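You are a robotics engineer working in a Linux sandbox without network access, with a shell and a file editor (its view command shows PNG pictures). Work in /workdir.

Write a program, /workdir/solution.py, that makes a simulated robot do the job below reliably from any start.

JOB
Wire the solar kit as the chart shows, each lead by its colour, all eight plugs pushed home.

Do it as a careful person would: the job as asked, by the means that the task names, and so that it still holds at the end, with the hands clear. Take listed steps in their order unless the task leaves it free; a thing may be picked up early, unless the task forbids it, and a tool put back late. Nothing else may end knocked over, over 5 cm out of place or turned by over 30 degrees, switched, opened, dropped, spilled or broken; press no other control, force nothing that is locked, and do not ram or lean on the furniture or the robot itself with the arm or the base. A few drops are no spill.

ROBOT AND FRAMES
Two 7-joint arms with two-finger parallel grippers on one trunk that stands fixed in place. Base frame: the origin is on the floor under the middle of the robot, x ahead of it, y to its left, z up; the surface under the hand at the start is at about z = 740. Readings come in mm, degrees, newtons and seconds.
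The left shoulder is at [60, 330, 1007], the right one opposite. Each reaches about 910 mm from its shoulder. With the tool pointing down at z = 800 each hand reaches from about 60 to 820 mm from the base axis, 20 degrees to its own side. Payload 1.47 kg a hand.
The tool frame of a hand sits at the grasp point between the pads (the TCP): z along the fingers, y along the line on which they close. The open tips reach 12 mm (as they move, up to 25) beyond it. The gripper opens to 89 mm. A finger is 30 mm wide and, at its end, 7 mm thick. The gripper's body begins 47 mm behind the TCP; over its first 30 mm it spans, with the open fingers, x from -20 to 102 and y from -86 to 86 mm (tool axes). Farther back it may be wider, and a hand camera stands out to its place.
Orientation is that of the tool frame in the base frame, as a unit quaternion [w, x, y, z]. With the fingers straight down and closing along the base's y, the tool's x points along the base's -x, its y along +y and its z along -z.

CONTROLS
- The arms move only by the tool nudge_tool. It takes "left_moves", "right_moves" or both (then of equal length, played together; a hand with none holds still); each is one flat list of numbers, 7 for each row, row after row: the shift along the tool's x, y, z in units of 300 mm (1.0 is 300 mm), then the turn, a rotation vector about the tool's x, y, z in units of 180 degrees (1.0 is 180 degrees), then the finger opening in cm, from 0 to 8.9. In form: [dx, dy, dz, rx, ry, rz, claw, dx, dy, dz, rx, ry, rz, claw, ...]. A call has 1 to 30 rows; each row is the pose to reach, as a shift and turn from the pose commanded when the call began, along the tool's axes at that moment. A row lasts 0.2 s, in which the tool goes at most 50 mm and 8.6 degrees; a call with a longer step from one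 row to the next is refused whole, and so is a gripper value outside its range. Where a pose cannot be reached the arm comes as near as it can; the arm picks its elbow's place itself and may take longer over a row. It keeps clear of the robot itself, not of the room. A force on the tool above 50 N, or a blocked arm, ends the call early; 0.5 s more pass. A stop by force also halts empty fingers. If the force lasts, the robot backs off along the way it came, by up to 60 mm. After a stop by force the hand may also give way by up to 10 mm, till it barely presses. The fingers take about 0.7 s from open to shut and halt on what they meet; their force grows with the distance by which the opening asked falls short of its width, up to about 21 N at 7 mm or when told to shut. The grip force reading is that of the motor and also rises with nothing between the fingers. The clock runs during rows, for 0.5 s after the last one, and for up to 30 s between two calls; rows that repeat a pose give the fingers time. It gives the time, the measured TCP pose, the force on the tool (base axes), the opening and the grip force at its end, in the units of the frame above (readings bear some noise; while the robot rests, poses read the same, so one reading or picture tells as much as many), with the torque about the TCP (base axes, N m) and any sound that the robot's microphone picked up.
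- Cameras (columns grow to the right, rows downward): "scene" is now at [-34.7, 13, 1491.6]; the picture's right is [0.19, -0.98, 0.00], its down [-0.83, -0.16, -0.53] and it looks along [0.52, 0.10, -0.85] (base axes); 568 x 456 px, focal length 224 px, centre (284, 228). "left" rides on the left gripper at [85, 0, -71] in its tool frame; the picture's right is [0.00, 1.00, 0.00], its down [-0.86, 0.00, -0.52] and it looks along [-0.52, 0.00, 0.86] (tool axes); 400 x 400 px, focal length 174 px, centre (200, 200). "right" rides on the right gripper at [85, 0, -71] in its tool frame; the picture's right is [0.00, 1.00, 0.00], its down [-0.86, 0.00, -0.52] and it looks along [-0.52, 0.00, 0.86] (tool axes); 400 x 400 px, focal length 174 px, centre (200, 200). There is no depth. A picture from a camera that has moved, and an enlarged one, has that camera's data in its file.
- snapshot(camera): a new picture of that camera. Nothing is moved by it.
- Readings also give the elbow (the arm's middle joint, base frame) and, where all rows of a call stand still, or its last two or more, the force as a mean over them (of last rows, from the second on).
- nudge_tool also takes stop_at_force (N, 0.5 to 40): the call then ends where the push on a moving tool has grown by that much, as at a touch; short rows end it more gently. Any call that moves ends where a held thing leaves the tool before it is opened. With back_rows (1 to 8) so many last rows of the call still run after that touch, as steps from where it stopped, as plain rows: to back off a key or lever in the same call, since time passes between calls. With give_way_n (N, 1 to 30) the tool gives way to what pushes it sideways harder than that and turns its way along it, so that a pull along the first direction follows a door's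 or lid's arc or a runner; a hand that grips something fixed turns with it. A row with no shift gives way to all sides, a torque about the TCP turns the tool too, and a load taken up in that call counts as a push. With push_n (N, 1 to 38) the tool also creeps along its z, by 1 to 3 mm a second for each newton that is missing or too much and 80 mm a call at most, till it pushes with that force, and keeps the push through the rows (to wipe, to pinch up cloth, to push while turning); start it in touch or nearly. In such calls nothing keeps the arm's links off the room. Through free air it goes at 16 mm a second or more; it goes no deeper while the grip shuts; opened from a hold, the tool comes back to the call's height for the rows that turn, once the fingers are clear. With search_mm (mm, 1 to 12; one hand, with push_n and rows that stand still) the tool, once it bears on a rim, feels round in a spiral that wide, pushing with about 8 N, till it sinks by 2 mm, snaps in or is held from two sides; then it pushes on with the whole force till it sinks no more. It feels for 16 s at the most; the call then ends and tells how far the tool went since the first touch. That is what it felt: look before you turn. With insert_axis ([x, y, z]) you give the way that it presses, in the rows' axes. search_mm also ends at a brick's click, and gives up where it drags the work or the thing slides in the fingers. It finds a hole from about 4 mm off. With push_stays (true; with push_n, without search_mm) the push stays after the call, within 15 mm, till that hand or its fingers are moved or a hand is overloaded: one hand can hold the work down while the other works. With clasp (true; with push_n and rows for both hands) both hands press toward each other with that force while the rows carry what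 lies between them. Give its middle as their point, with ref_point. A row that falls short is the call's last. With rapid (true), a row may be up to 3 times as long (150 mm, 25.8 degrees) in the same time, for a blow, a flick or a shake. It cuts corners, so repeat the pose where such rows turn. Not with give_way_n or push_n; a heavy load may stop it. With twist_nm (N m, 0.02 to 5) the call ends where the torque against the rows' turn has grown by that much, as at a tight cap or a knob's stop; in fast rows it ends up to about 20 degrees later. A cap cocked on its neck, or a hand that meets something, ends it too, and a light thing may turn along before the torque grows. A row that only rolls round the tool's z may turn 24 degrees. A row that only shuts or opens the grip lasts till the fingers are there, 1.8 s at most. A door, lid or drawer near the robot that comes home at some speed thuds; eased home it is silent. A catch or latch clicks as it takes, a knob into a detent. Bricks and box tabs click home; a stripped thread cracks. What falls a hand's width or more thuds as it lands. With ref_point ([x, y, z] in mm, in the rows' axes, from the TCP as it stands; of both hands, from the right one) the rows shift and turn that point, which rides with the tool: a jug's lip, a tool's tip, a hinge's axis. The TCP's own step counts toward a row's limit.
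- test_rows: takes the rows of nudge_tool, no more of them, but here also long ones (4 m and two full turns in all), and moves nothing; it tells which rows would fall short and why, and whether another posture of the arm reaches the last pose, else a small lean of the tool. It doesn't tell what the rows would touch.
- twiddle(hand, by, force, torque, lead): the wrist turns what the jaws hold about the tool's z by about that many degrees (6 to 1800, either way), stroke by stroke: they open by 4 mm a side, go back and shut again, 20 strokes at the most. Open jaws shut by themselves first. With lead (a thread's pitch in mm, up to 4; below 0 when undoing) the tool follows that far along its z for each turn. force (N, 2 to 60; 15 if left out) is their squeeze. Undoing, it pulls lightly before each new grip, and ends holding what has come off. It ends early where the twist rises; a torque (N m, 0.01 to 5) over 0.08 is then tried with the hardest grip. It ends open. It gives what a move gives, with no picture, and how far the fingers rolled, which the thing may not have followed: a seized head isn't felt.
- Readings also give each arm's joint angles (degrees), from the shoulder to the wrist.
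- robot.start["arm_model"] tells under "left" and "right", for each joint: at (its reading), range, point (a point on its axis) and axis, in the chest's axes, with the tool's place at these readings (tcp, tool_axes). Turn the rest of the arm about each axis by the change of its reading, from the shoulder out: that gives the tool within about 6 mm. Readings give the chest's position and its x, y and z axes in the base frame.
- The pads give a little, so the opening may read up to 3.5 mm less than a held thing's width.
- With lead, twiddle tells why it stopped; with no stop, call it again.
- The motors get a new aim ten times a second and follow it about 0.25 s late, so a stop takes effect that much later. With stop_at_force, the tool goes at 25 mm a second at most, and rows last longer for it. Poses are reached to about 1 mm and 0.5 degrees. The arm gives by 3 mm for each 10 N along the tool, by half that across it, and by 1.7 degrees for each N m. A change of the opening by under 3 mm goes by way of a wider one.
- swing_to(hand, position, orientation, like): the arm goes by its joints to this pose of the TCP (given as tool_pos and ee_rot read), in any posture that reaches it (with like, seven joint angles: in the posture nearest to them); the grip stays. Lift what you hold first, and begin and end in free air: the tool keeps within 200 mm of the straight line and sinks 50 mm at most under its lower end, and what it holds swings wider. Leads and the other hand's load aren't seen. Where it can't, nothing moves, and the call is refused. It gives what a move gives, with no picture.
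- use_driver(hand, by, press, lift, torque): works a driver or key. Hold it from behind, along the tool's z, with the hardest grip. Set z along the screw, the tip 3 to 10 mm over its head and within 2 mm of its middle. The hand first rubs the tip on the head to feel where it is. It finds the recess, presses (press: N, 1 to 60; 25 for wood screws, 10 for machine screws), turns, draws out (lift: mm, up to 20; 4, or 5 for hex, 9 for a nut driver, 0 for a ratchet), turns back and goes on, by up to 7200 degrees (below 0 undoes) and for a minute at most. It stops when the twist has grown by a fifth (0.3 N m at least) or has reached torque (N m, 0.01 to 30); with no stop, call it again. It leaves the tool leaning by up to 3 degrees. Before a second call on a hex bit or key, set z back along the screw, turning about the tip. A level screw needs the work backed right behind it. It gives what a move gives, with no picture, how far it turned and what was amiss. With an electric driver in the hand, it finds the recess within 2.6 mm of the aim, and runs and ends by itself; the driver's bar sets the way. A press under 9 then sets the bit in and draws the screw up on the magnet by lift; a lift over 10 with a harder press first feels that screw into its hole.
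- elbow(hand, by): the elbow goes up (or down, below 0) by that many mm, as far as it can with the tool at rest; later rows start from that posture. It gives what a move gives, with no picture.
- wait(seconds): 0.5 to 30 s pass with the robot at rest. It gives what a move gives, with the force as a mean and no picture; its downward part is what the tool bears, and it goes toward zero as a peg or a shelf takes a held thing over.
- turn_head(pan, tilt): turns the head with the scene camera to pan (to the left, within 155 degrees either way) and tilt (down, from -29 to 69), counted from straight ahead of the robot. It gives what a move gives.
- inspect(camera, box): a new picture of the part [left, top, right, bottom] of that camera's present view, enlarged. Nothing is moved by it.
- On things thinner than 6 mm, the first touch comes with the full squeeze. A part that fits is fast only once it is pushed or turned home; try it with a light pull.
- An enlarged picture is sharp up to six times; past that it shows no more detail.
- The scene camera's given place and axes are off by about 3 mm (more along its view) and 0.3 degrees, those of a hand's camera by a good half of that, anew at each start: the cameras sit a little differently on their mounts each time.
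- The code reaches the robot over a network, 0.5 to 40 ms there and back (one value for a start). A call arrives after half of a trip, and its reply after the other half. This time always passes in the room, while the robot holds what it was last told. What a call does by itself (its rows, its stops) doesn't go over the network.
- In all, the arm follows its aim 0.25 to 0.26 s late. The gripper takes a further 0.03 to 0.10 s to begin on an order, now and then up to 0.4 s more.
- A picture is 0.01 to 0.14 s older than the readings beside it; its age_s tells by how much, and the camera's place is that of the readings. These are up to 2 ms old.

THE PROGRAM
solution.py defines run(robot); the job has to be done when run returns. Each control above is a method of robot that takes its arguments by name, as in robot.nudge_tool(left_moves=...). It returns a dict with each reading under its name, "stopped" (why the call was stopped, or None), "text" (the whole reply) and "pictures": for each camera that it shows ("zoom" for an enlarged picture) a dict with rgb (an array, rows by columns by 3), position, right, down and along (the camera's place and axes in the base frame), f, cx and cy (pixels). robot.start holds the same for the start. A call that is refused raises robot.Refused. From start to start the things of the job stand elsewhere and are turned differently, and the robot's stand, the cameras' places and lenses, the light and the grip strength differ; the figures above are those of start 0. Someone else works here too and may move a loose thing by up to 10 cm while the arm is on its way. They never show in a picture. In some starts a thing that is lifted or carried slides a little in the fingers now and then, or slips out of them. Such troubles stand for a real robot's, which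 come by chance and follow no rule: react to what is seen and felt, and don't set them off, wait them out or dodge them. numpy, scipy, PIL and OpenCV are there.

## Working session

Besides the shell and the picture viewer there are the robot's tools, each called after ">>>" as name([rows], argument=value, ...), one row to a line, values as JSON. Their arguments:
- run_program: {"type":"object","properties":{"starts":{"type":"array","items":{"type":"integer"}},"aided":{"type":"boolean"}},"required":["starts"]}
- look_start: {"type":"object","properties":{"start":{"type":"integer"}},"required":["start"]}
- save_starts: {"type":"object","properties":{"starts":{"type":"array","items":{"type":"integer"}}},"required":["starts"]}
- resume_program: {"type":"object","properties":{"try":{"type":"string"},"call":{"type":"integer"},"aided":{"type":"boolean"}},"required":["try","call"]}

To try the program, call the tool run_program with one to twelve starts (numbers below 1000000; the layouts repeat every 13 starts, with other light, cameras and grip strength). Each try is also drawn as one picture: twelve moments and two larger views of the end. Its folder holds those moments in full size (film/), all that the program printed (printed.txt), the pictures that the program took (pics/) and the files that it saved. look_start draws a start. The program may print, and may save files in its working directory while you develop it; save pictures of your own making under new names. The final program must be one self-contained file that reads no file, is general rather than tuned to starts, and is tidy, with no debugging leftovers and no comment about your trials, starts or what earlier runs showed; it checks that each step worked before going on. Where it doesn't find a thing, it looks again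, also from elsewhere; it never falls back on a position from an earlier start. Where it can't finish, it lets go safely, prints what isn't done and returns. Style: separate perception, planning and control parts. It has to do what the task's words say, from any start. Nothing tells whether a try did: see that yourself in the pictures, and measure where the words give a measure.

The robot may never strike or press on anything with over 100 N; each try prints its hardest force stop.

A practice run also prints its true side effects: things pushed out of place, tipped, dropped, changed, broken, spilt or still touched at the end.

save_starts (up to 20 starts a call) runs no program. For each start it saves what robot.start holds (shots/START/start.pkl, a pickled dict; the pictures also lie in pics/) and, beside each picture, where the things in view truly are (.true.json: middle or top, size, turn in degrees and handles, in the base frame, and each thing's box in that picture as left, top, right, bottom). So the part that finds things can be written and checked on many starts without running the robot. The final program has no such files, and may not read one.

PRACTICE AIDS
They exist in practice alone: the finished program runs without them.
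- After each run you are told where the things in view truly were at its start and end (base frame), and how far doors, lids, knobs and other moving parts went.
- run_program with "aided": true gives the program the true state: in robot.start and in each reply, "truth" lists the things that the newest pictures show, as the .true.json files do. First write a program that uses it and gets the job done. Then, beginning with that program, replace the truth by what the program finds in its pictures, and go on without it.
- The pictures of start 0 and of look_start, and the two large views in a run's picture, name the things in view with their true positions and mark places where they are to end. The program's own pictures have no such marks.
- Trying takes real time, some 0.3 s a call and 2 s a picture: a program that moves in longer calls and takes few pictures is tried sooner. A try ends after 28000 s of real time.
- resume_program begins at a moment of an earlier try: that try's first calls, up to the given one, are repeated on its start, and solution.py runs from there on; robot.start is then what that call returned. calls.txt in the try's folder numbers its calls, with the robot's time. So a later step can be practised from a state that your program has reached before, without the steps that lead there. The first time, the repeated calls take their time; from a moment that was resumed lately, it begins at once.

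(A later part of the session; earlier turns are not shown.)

>>> run_program(starts=[441455,495563,316593,392983,250881,383794,319407,388022,739036,241747,788341,273144], aided=false)

```text
start 441455: the program ran to its end; ended at 566 s after 457 calls; force stops 0; side effects: none; picture: runs/030_start441455/film.png
truly, at the start (base frame, mm): red lead middle [418.0, 349.0, 743.0]; red plug middle [519.0, 438.0, 746.0], turned -69.0 degrees; red plug middle [547.0, 347.0, 746.0], turned -70.0 degrees; white lead middle [466.0, 269.0, 743.0]; white plug middle [598.0, 280.0, 746.0], turned -108.0 degrees; white plug middle [568.0, 184.0, 746.0], turned -108.0 degrees; blue lead middle [452.0, -17.0, 742.0]; blue plug middle [576.0, 28.0, 746.0], turned -92.0 degrees; blue plug middle [572.0, -72.0, 746.0], turned -92.0 degrees; orange lead middle [378.0, -79.0, 743.0]; orange plug middle [498.0, -22.0, 746.0], turned -87.0 degrees; orange plug middle [503.0, -122.0, 746.0], turned -87.0 degrees
truly, at the end (base frame, mm): red lead middle [507.0, 292.0, 760.0]; red plug middle [624.0, 380.0, 782.0], turned -90.0 degrees; red plug middle [624.0, 210.0, 782.0], turned -90.0 degrees; white lead middle [520.0, 28.0, 761.0]; white plug middle [624.0, 160.0, 782.0], turned -90.0 degrees; white plug middle [624.0, -110.0, 782.0], turned -90.0 degrees; blue lead middle [525.0, -36.0, 760.0]; blue plug middle [624.0, 110.0, 782.0], turned -89.0 degrees; blue plug middle [624.0, -180.0, 782.0], turned -90.0 degrees; orange lead middle [505.0, 11.0, 756.0]; orange plug middle [624.0, 60.0, 782.0], turned -90.0 degrees; orange plug middle [624.0, -40.0, 781.0], turned -90.0 degrees; lantern cell middle [433.0, -480.0, 769.0], turned -90.0 degrees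; lantern cell middle [433.0, -525.0, 769.0], turned -90.0 degrees; lantern cell middle [433.0, -570.0, 769.0], turned -90.0 degrees; lamp tower middle [563.0, -490.0, 760.0], turned -90.0 degrees
Setback: the right hand stopped: out of reach.
Setback: the fingers closed to 6.4 mm.
Setback: there is no room for the hand at the white plug.
Setback: there is no room for the hand at the white plug.
All eight plugs are home.

start 495563: the program ran to its end; ended at 459 s after 375 calls; force stops 0; side effects: none; picture: runs/030_start495563/film.png
truly, at the start (base frame, mm): red lead middle [283.0, 289.0, 742.0]; red plug middle [387.0, 371.0, 746.0], turned -74.0 degrees; red plug middle [415.0, 275.0, 746.0], turned -74.0 degrees; white lead middle [283.0, 37.0, 743.0]; white plug middle [413.0, 69.0, 746.0], turned -91.0 degrees; white plug middle [395.0, -30.0, 746.0], turned -97.0 degrees; blue lead middle [283.0, 50.0, 744.0]; blue plug middle [404.0, 117.0, 746.0], turned -83.0 degrees; blue plug middle [402.0, 22.0, 746.0], turned -82.0 degrees; orange lead middle [279.0, -290.0, 742.0]; orange plug middle [349.0, -178.0, 746.0], turned -54.0 degrees; orange plug middle [408.0, -260.0, 746.0], turned -54.0 degrees
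truly, at the end (base frame, mm): red lead middle [407.0, 243.0, 760.0]; red plug middle [524.0, 330.0, 782.0], turned -91.0 degrees; red plug middle [524.0, 160.0, 782.0], turned -90.0 degrees; white lead middle [421.0, -25.0, 760.0]; white plug middle [524.0, 110.0, 782.0], turned -90.0 degrees; white plug middle [524.0, -160.0, 782.0], turned -90.0 degrees; blue lead middle [426.0, -85.0, 759.0]; blue plug middle [524.0, 60.0, 782.0], turned -91.0 degrees; blue plug middle [524.0, -230.0, 782.0], turned -90.0 degrees; orange lead middle [404.0, -34.0, 760.0]; orange plug middle [524.0, 10.0, 782.0], turned -90.0 degrees; orange plug middle [524.0, -90.0, 782.0], turned -89.0 degrees; lantern cell middle [333.0, -530.0, 769.0], turned -90.0 degrees; lantern cell middle [333.0, -575.0, 769.0], turned -90.0 degrees; lamp tower middle [463.0, -540.0, 760.0], turned -90.0 degrees; lantern cell middle [333.0, -620.0, 769.0], turned -90.0 degrees
All eight plugs are home.

start 316593: the program ran to its end; ended at 514 s after 418 calls; force stops 0; side effects: none; picture: runs/030_start316593/film.png
truly, at the start (base frame, mm): red lead middle [316.0, 223.0, 742.0]; red plug middle [453.0, 227.0, 746.0], turned -110.0 degrees; red plug middle [404.0, 122.0, 746.0], turned -111.0 degrees; white lead middle [363.0, 113.0, 743.0]; white plug middle [488.0, 160.0, 746.0], turned -93.0 degrees; white plug middle [484.0, 60.0, 746.0], turned -91.0 degrees; blue lead middle [275.0, 4.0, 743.0]; blue plug middle [339.0, 119.0, 746.0], turned -46.0 degrees; blue plug middle [401.0, 42.0, 746.0], turned -52.0 degrees; orange lead middle [331.0, -176.0, 742.0]; orange plug middle [450.0, -119.0, 746.0], turned -87.0 degrees; orange plug middle [456.0, -219.0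, 746.0], turned -87.0 degrees
truly, at the end (base frame, mm): red lead middle [407.0, 247.0, 760.0]; red plug middle [524.0, 330.0, 782.0], turned -90.0 degrees; red plug middle [524.0, 160.0, 782.0], turned -89.0 degrees; white lead middle [461.0, 4.0, 771.0]; white plug middle [524.0, 110.0, 782.0], turned -89.0 degrees; white plug middle [524.0, -160.0, 782.0], turned -91.0 degrees; blue lead middle [437.0, -100.0, 769.0]; blue plug middle [524.0, 60.0, 782.0], turned -89.0 degrees; blue plug middle [524.0, -230.0, 782.0], turned -90.0 degrees; orange lead middle [404.0, -42.0, 758.0]; orange plug middle [524.0, 10.0, 782.0], turned -90.0 degrees; orange plug middle [524.0, -90.0, 782.0], turned -90.0 degrees; lantern cell middle [333.0, -530.0, 769.0], turned -90.0 degrees; lantern cell middle [333.0, -575.0, 769.0], turned -90.0 degrees; lamp tower middle [463.0, -540.0, 760.0], turned -90.0 degrees; lantern cell middle [333.0, -620.0, 769.0], turned -90.0 degrees
Setback: something is under the fingers.
All eight plugs are home.

start 392983: the program ran to its end; ended at 466 s after 381 calls; force stops 0; side effects: none; picture: runs/030_start392983/film.png
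truly, at the start (base frame, mm): red lead middle [335.0, 267.0, 743.0]; red plug middle [468.0, 301.0, 746.0], turned -93.0 degrees; red plug middle [445.0, 201.0, 746.0], turned -96.0 degrees; white lead middle [302.0, 181.0, 742.0]; white plug middle [414.0, 253.0, 746.0], turned -80.0 degrees; white plug middle [432.0, 154.0, 746.0], turned -80.0 degrees; blue lead middle [266.0, 25.0, 742.0]; blue plug middle [390.0, 73.0, 746.0], turned -91.0 degrees; blue plug middle [388.0, -28.0, 746.0], turned -91.0 degrees; orange lead middle [274.0, -153.0, 742.0]; orange plug middle [401.0, -116.0, 746.0], turned -96.0 degrees; orange plug middle [390.0, -216.0, 746.0], turned -96.0 degrees
truly, at the end (base frame, mm): red lead middle [407.0, 293.0, 760.0]; red plug middle [523.0, 380.0, 783.0], turned -89.0 degrees; red plug middle [524.0, 210.0, 782.0], turned -90.0 degrees; white lead middle [419.0, 24.0, 763.0]; white plug middle [524.0, 160.0, 782.0], turned -89.0 degrees; white plug middle [524.0, -110.0, 782.0], turned -90.0 degrees; blue lead middle [426.0, -34.0, 759.0]; blue plug middle [524.0, 110.0, 782.0], turned -90.0 degrees; blue plug middle [524.0, -180.0, 782.0], turned -90.0 degrees; orange lead middle [404.0, 16.0, 758.0]; orange plug middle [524.0, 60.0, 782.0], turned -89.0 degrees; orange plug middle [524.0, -40.0, 782.0], turned -90.0 degrees; lantern cell middle [333.0, -480.0, 769.0], turned -90.0 degrees; lantern cell middle [333.0, -525.0, 769.0], turned -90.0 degrees; lantern cell middle [333.0, -570.0, 769.0], turned -90.0 degrees; lamp tower middle [463.0, -490.0, 760.0], turned -90.0 degrees
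All eight plugs are home.

start 250881: the program ran to its end; ended at 478 s after 396 calls; force stops 0; side effects: none; picture: runs/030_start250881/film.png
truly, at the start (base frame, mm): red lead middle [456.0, 180.0, 742.0]; red plug middle [572.0, 245.0, 746.0], turned -83.0 degrees; red plug middle [584.0, 145.0, 746.0], turned -83.0 degrees; white lead middle [450.0, 58.0, 742.0]; white plug middle [581.0, 77.0, 746.0], turned -104.0 degrees; white plug middle [557.0, -20.0, 746.0], turned -104.0 degrees; blue lead middle [451.0, -10.0, 743.0]; blue plug middle [577.0, 30.0, 746.0], turned -94.0 degrees; blue plug middle [570.0, -69.0, 746.0], turned -94.0 degrees; orange lead middle [372.0, -130.0, 742.0]; orange plug middle [504.0, -119.0, 746.0], turned -108.0 degrees; orange plug middle [474.0, -215.0, 746.0], turned -108.0 degrees
truly, at the end (base frame, mm): red lead middle [507.0, 242.0, 761.0]; red plug middle [623.0, 330.0, 783.0], turned -89.0 degrees; red plug middle [623.0, 160.0, 782.0], turned -90.0 degrees; white lead middle [521.0, -24.0, 759.0]; white plug middle [624.0, 110.0, 781.0], turned -91.0 degrees; white plug middle [624.0, -160.0, 782.0], turned -90.0 degrees; blue lead middle [525.0, -86.0, 762.0]; blue plug middle [624.0, 60.0, 782.0], turned -90.0 degrees; blue plug middle [624.0, -229.0, 782.0], turned -91.0 degrees; orange lead middle [505.0, -48.0, 759.0]; orange plug middle [624.0, 10.0, 782.0], turned -90.0 degrees; orange plug middle [624.0, -90.0, 782.0], turned -90.0 degrees; lantern cell middle [433.0, -530.0, 769.0], turned -90.0 degrees; lantern cell middle [433.0, -575.0, 769.0], turned -90.0 degrees; lantern cell middle [433.0, -620.0, 769.0], turned -90.0 degrees; lamp tower middle [563.0, -540.0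, 760.0], turned -90.0 degrees
Setback: the fingers closed to 6.0 mm.
All eight plugs are home.

start 383794: the program ran to its end; ended at 483 s after 384 calls; force stops 0; side effects: none; picture: runs/030_start383794/film.png
truly, at the start (base frame, mm): red lead middle [261.0, 261.0, 743.0]; red plug middle [388.0, 315.0, 746.0], turned -88.0 degrees; red plug middle [378.0, 217.0, 746.0], turned -89.0 degrees; white lead middle [348.0, 70.0, 742.0]; white plug middle [430.0, 175.0, 746.0], turned -60.0 degrees; white plug middle [479.0, 87.0, 746.0], turned -60.0 degrees; blue lead middle [274.0, 145.0, 744.0]; blue plug middle [405.0, 124.0, 746.0], turned -120.0 degrees; blue plug middle [353.0, 39.0, 746.0], turned -122.0 degrees; orange lead middle [263.0, -132.0, 742.0]; orange plug middle [378.0, -66.0, 746.0], turned -82.0 degrees; orange plug middle [391.0, -165.0, 746.0], turned -82.0 degrees
truly, at the end (base frame, mm): red lead middle [407.0, 242.0, 760.0]; red plug middle [524.0, 330.0, 782.0], turned -90.0 degrees; red plug middle [524.0, 160.0, 782.0], turned -90.0 degrees; white lead middle [420.0, -24.0, 762.0]; white plug middle [524.0, 110.0, 782.0], turned -90.0 degrees; white plug middle [524.0, -160.0, 782.0], turned -90.0 degrees; blue lead middle [425.0, -84.0, 763.0]; blue plug middle [524.0, 60.0, 782.0], turned -90.0 degrees; blue plug middle [524.0, -230.0, 782.0], turned -90.0 degrees; orange lead middle [405.0, -37.0, 756.0]; orange plug middle [524.0, 10.0, 782.0], turned -90.0 degrees; orange plug middle [524.0, -90.0, 782.0], turned -89.0 degrees; lantern cell middle [333.0, -530.0, 769.0], turned -90.0 degrees; lantern cell middle [333.0, -575.0, 769.0], turned -90.0 degrees; lamp tower middle [463.0,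 -540.0, 760.0], turned -90.0 degrees; lantern cell middle [333.0, -620.0, 769.0], turned -90.0 degrees
All eight plugs are home.

start 319407: the program ran to its end; ended at 453 s after 363 calls; force stops 0; side effects: none; picture: runs/030_start319407/film.png
truly, at the start (base frame, mm): red lead middle [277.0, 341.0, 742.0]; red plug middle [407.0, 319.0, 746.0], turned -122.0 degrees; red plug middle [355.0, 234.0, 746.0], turned -122.0 degrees; white lead middle [361.0, 52.0, 742.0]; white plug middle [490.0, 75.0, 746.0], turned -100.0 degrees; white plug middle [471.0, -23.0, 746.0], turned -98.0 degrees; blue lead middle [294.0, 52.0, 743.0]; blue plug middle [380.0, 139.0, 746.0], turned -67.0 degrees; blue plug middle [432.0, 62.0, 746.0], turned -75.0 degrees; orange lead middle [326.0, -198.0, 742.0]; orange plug middle [452.0, -158.0, 746.0], turned -95.0 degrees; orange plug middle [444.0, -258.0, 746.0], turned -95.0 degrees
truly, at the end (base frame, mm): red lead middle [407.0, 248.0, 761.0]; red plug middle [524.0, 330.0, 782.0], turned -90.0 degrees; red plug middle [524.0, 160.0, 782.0], turned -90.0 degrees; white lead middle [421.0, -23.0, 760.0]; white plug middle [524.0, 110.0, 782.0], turned -90.0 degrees; white plug middle [524.0, -160.0, 782.0], turned -90.0 degrees; blue lead middle [425.0, -86.0, 764.0]; blue plug middle [524.0, 60.0, 782.0], turned -89.0 degrees; blue plug middle [524.0, -230.0, 782.0], turned -90.0 degrees; orange lead middle [405.0, -46.0, 757.0]; orange plug middle [524.0, 10.0, 782.0], turned -90.0 degrees; orange plug middle [524.0, -90.0, 782.0], turned -90.0 degrees; lantern cell middle [333.0, -530.0, 769.0], turned -90.0 degrees; lantern cell middle [333.0, -575.0, 769.0], turned -90.0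 degrees; lamp tower middle [463.0, -540.0, 760.0], turned -90.0 degrees; lantern cell middle [333.0, -620.0, 769.0], turned -90.0 degrees
All eight plugs are home.

start 388022: the program ran to its end; ended at 445 s after 370 calls; force stops 0; side effects: none; picture: runs/030_start388022/film.png
truly, at the start (base frame, mm): red lead middle [247.0, 267.0, 742.0]; red plug middle [377.0, 243.0, 746.0], turned -123.0 degrees; red plug middle [323.0, 159.0, 746.0], turned -123.0 degrees; white lead middle [338.0, -4.0, 743.0]; white plug middle [458.0, 49.0, 746.0], turned -86.0 degrees; white plug middle [464.0, -51.0, 746.0], turned -87.0 degrees; blue lead middle [328.0, -67.0, 742.0]; blue plug middle [446.0, -12.0, 746.0], turned -85.0 degrees; blue plug middle [454.0, -112.0, 746.0], turned -85.0 degrees; orange lead middle [343.0, -199.0, 742.0]; orange plug middle [473.0, -176.0, 746.0], turned -102.0 degrees; orange plug middle [452.0, -274.0, 746.0], turned -102.0 degrees
truly, at the end (base frame, mm): red lead middle [407.0, 241.0, 760.0]; red plug middle [524.0, 330.0, 782.0], turned -90.0 degrees; red plug middle [524.0, 160.0, 782.0], turned -91.0 degrees; white lead middle [421.0, -24.0, 761.0]; white plug middle [524.0, 110.0, 782.0], turned -90.0 degrees; white plug middle [524.0, -160.0, 782.0], turned -90.0 degrees; blue lead middle [427.0, -79.0, 758.0]; blue plug middle [524.0, 60.0, 782.0], turned -90.0 degrees; blue plug middle [524.0, -230.0, 782.0], turned -91.0 degrees; orange lead middle [404.0, -42.0, 759.0]; orange plug middle [524.0, 10.0, 782.0], turned -90.0 degrees; orange plug middle [524.0, -90.0, 782.0], turned -90.0 degrees; lantern cell middle [333.0, -530.0, 769.0], turned -90.0 degrees; lantern cell middle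 [333.0, -575.0, 769.0], turned -90.0 degrees; lamp tower middle [463.0, -540.0, 760.0], turned -90.0 degrees; lantern cell middle [333.0, -620.0, 769.0], turned -90.0 degrees
All eight plugs are home.

start 739036: the program ran to its end; ended at 514 s after 422 calls; force stops 0; side effects: none; picture: runs/030_start739036/film.png
truly, at the start (base frame, mm): red lead middle [275.0, 306.0, 743.0]; red plug middle [407.0, 311.0, 746.0], turned -110.0 degrees; red plug middle [373.0, 217.0, 746.0], turned -110.0 degrees; white lead middle [375.0, 194.0, 742.0]; white plug middle [503.0, 226.0, 746.0], turned -98.0 degrees; white plug middle [489.0, 127.0, 746.0], turned -98.0 degrees; blue lead middle [329.0, -105.0, 743.0]; blue plug middle [400.0, 1.0, 746.0], turned -61.0 degrees; blue plug middle [466.0, -80.0, 746.0], turned -60.0 degrees; orange lead middle [311.0, -138.0, 743.0]; orange plug middle [442.0, -135.0, 746.0], turned -110.0 degrees; orange plug middle [409.0, -229.0, 746.0], turned -110.0 degrees
truly, at the end (base frame, mm): red lead middle [407.0, 249.0, 760.0]; red plug middle [524.0, 330.0, 782.0], turned -90.0 degrees; red plug middle [524.0, 160.0, 782.0], turned -90.0 degrees; white lead middle [420.0, -23.0, 763.0]; white plug middle [524.0, 110.0, 782.0], turned -90.0 degrees; white plug middle [524.0, -160.0, 782.0], turned -90.0 degrees; blue lead middle [426.0, -84.0, 760.0]; blue plug middle [524.0, 60.0, 782.0], turned -90.0 degrees; blue plug middle [524.0, -230.0, 782.0], turned -90.0 degrees; orange lead middle [405.0, -47.0, 757.0]; orange plug middle [524.0, 10.0, 782.0], turned -90.0 degrees; orange plug middle [524.0, -90.0, 782.0], turned -90.0 degrees; lantern cell middle [333.0, -530.0, 769.0], turned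 -90.0 degrees; lantern cell middle [333.0, -575.0, 769.0], turned -90.0 degrees; lamp tower middle [463.0, -540.0, 760.0], turned -90.0 degrees; lantern cell middle [333.0, -620.0, 769.0], turned -90.0 degrees
All eight plugs are home.

start 241747: the program ran to its end; ended at 486 s after 391 calls; force stops 0; side effects: none; picture: runs/030_start241747/film.png
truly, at the start (base frame, mm): red lead middle [275.0, 306.0, 743.0]; red plug middle [407.0, 311.0, 746.0], turned -110.0 degrees; red plug middle [373.0, 217.0, 746.0], turned -110.0 degrees; white lead middle [375.0, 194.0, 742.0]; white plug middle [503.0, 226.0, 746.0], turned -98.0 degrees; white plug middle [489.0, 127.0, 746.0], turned -98.0 degrees; blue lead middle [329.0, -105.0, 743.0]; blue plug middle [400.0, 1.0, 746.0], turned -61.0 degrees; blue plug middle [466.0, -80.0, 746.0], turned -60.0 degrees; orange lead middle [311.0, -139.0, 743.0]; orange plug middle [442.0, -135.0, 746.0], turned -110.0 degrees; orange plug middle [409.0, -229.0, 746.0], turned -110.0 degrees
truly, at the end (base frame, mm): red lead middle [407.0, 249.0, 760.0]; red plug middle [524.0, 330.0, 782.0], turned -90.0 degrees; red plug middle [524.0, 160.0, 782.0], turned -90.0 degrees; white lead middle [421.0, -19.0, 762.0]; white plug middle [524.0, 110.0, 782.0], turned -90.0 degrees; white plug middle [524.0, -160.0, 782.0], turned -90.0 degrees; blue lead middle [426.0, -85.0, 760.0]; blue plug middle [524.0, 60.0, 782.0], turned -90.0 degrees; blue plug middle [524.0, -230.0, 782.0], turned -90.0 degrees; orange lead middle [405.0, -49.0, 757.0]; orange plug middle [524.0, 10.0, 782.0], turned -90.0 degrees; orange plug middle [524.0, -90.0, 782.0], turned -90.0 degrees; lantern cell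 middle [333.0, -530.0, 769.0], turned -90.0 degrees; lantern cell middle [333.0, -575.0, 769.0], turned -90.0 degrees; lamp tower middle [463.0, -540.0, 760.0], turned -90.0 degrees; lantern cell middle [333.0, -620.0, 769.0], turned -90.0 degrees
All eight plugs are home.

start 788341: the program ran to its end; ended at 487 s after 393 calls; force stops 0; side effects: none; picture: runs/030_start788341/film.png
truly, at the start (base frame, mm): red lead middle [261.0, 261.0, 743.0]; red plug middle [388.0, 315.0, 746.0], turned -88.0 degrees; red plug middle [378.0, 217.0, 746.0], turned -89.0 degrees; white lead middle [348.0, 70.0, 742.0]; white plug middle [429.0, 175.0, 746.0], turned -60.0 degrees; white plug middle [479.0, 88.0, 746.0], turned -60.0 degrees; blue lead middle [274.0, 145.0, 744.0]; blue plug middle [405.0, 124.0, 746.0], turned -120.0 degrees; blue plug middle [353.0, 39.0, 746.0], turned -122.0 degrees; orange lead middle [263.0, -132.0, 742.0]; orange plug middle [378.0, -66.0, 746.0], turned -82.0 degrees; orange plug middle [391.0, -165.0, 746.0], turned -82.0 degrees
truly, at the end (base frame, mm): red lead middle [407.0, 244.0, 760.0]; red plug middle [523.0, 330.0, 782.0], turned -90.0 degrees; red plug middle [524.0, 160.0, 782.0], turned -90.0 degrees; white lead middle [420.0, -25.0, 762.0]; white plug middle [524.0, 110.0, 782.0], turned -89.0 degrees; white plug middle [524.0, -160.0, 782.0], turned -90.0 degrees; blue lead middle [425.0, -84.0, 763.0]; blue plug middle [524.0, 60.0, 782.0], turned -90.0 degrees; blue plug middle [524.0, -230.0, 782.0], turned -90.0 degrees; orange lead middle [405.0, -36.0, 757.0]; orange plug middle [524.0, 10.0, 782.0], turned -90.0 degrees; orange plug middle [524.0, -90.0, 782.0], turned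 -90.0 degrees; lantern cell middle [333.0, -530.0, 769.0], turned -90.0 degrees; lantern cell middle [333.0, -575.0, 769.0], turned -90.0 degrees; lamp tower middle [463.0, -540.0, 760.0], turned -90.0 degrees; lantern cell middle [333.0, -620.0, 769.0], turned -90.0 degrees
All eight plugs are home.

start 273144: the program ran to its end; ended at 558 s after 457 calls; force stops 0; side effects: none; picture: runs/030_start273144/film.png
truly, at the start (base frame, mm): red lead middle [418.0, 349.0, 743.0]; red plug middle [519.0, 438.0, 746.0], turned -69.0 degrees; red plug middle [547.0, 347.0, 746.0], turned -70.0 degrees; white lead middle [466.0, 269.0, 743.0]; white plug middle [598.0, 280.0, 746.0], turned -108.0 degrees; white plug middle [568.0, 184.0, 746.0], turned -108.0 degrees; blue lead middle [452.0, -17.0, 742.0]; blue plug middle [576.0, 28.0, 746.0], turned -92.0 degrees; blue plug middle [572.0, -72.0, 746.0], turned -92.0 degrees; orange lead middle [378.0, -79.0, 743.0]; orange plug middle [498.0, -22.0, 746.0], turned -87.0 degrees; orange plug middle [503.0, -122.0, 746.0], turned -87.0 degrees
truly, at the end (base frame, mm): red lead middle [507.0, 299.0, 760.0]; red plug middle [624.0, 380.0, 782.0], turned -90.0 degrees; red plug middle [623.0, 210.0, 783.0], turned -90.0 degrees; white lead middle [520.0, 26.0, 763.0]; white plug middle [624.0, 160.0, 782.0], turned -90.0 degrees; white plug middle [624.0, -110.0, 782.0], turned -90.0 degrees; blue lead middle [526.0, -34.0, 760.0]; blue plug middle [624.0, 110.0, 782.0], turned -90.0 degrees; blue plug middle [624.0, -180.0, 782.0], turned -91.0 degrees; orange lead middle [504.0, 13.0, 757.0]; orange plug middle [624.0, 60.0, 782.0], turned -91.0 degrees; orange plug middle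 [624.0, -40.0, 782.0], turned -90.0 degrees; lantern cell middle [433.0, -480.0, 769.0], turned -90.0 degrees; lantern cell middle [433.0, -525.0, 769.0], turned -90.0 degrees; lantern cell middle [433.0, -570.0, 769.0], turned -90.0 degrees; lamp tower middle [563.0, -490.0, 760.0], turned -90.0 degrees
Setback: the right hand stopped: out of reach.
Setback: the right hand stopped: out of reach.
All eight plugs are home.
```

```bash
cd /workdir/dev; python - <<'E'
import cv2, numpy as np, glob
rows=[]
for run in ("030_start316593","030_start441455","030_start250881"):
    fs=sorted(glob.glob(f"../runs/{run}/pics/*_zoom.png"))
    ims=[cv2.imread(f) for f in fs[-11:-8]]
    top=np.hstack([cv2.resize(i,(533,330),interpolation=cv2.INTER_AREA) for i in ims[::-1]])
    low=np.hstack([cv2.resize(cv2.imread(f),(200,200),interpolation=cv2.INTER_AREA) for f in fs[-8:]])[:,:1599]
    rows+= [top,low]
cv2.imwrite("../v.png",np.vstack(rows))
E
cd ..; for d in runs/029_* runs/030_*; do echo $d $(grep -c Setback $d/printed.txt); done | awk '$2>0'; cmp solution.py runs/030_start273144/solution.py && echo same; grep -nE "open\(|imwrite|pickle|truth|savez|import os" solution.py
```

```text
runs/029_start458472 3
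runs/029_start596144 1
runs/030_start250881 1
runs/030_start273144 2
runs/030_start316593 1
runs/030_start441455 4
same
```

View /workdir/v.png

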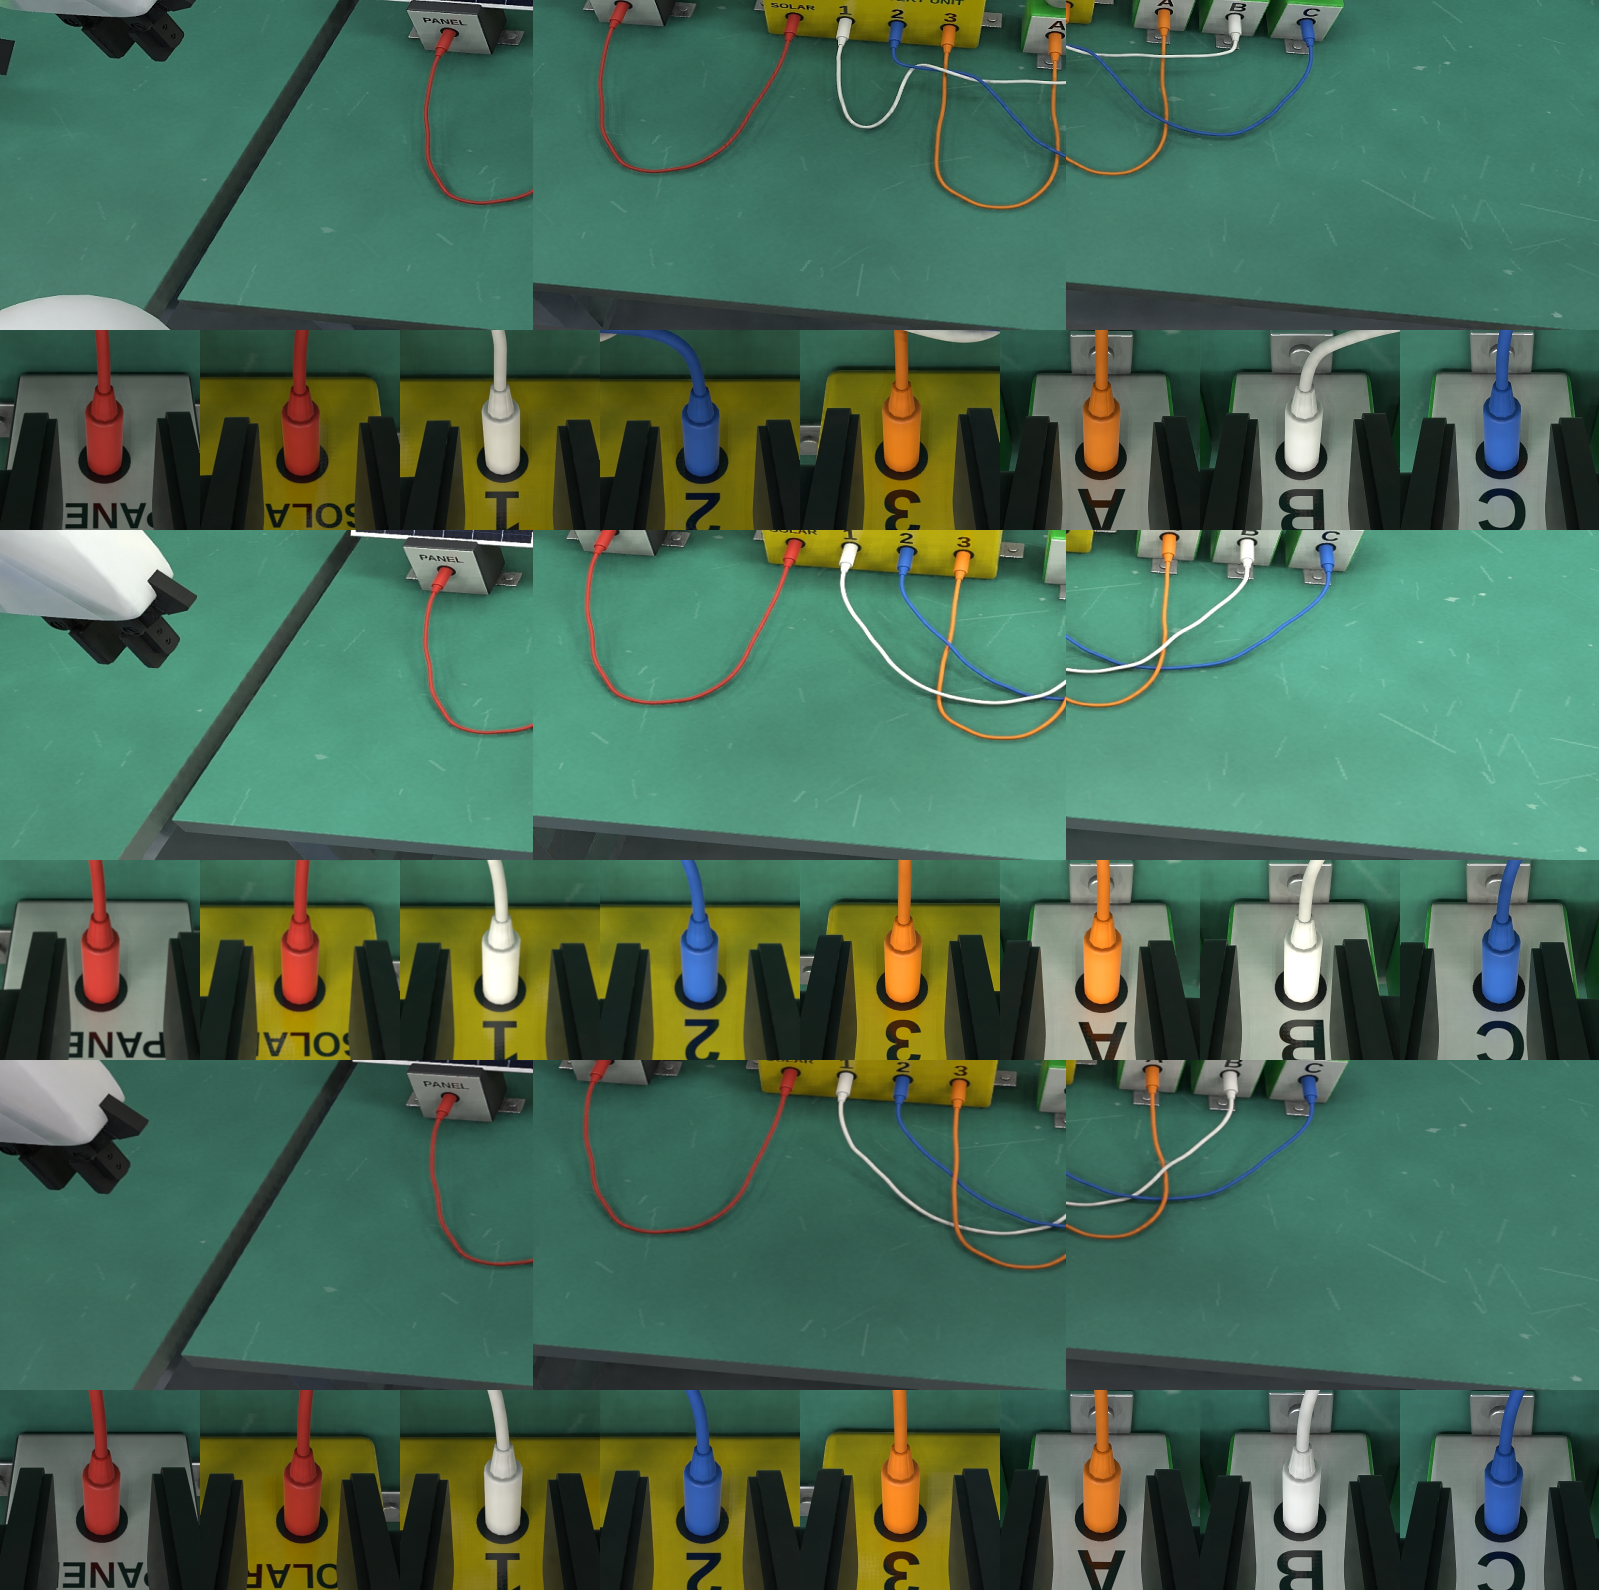

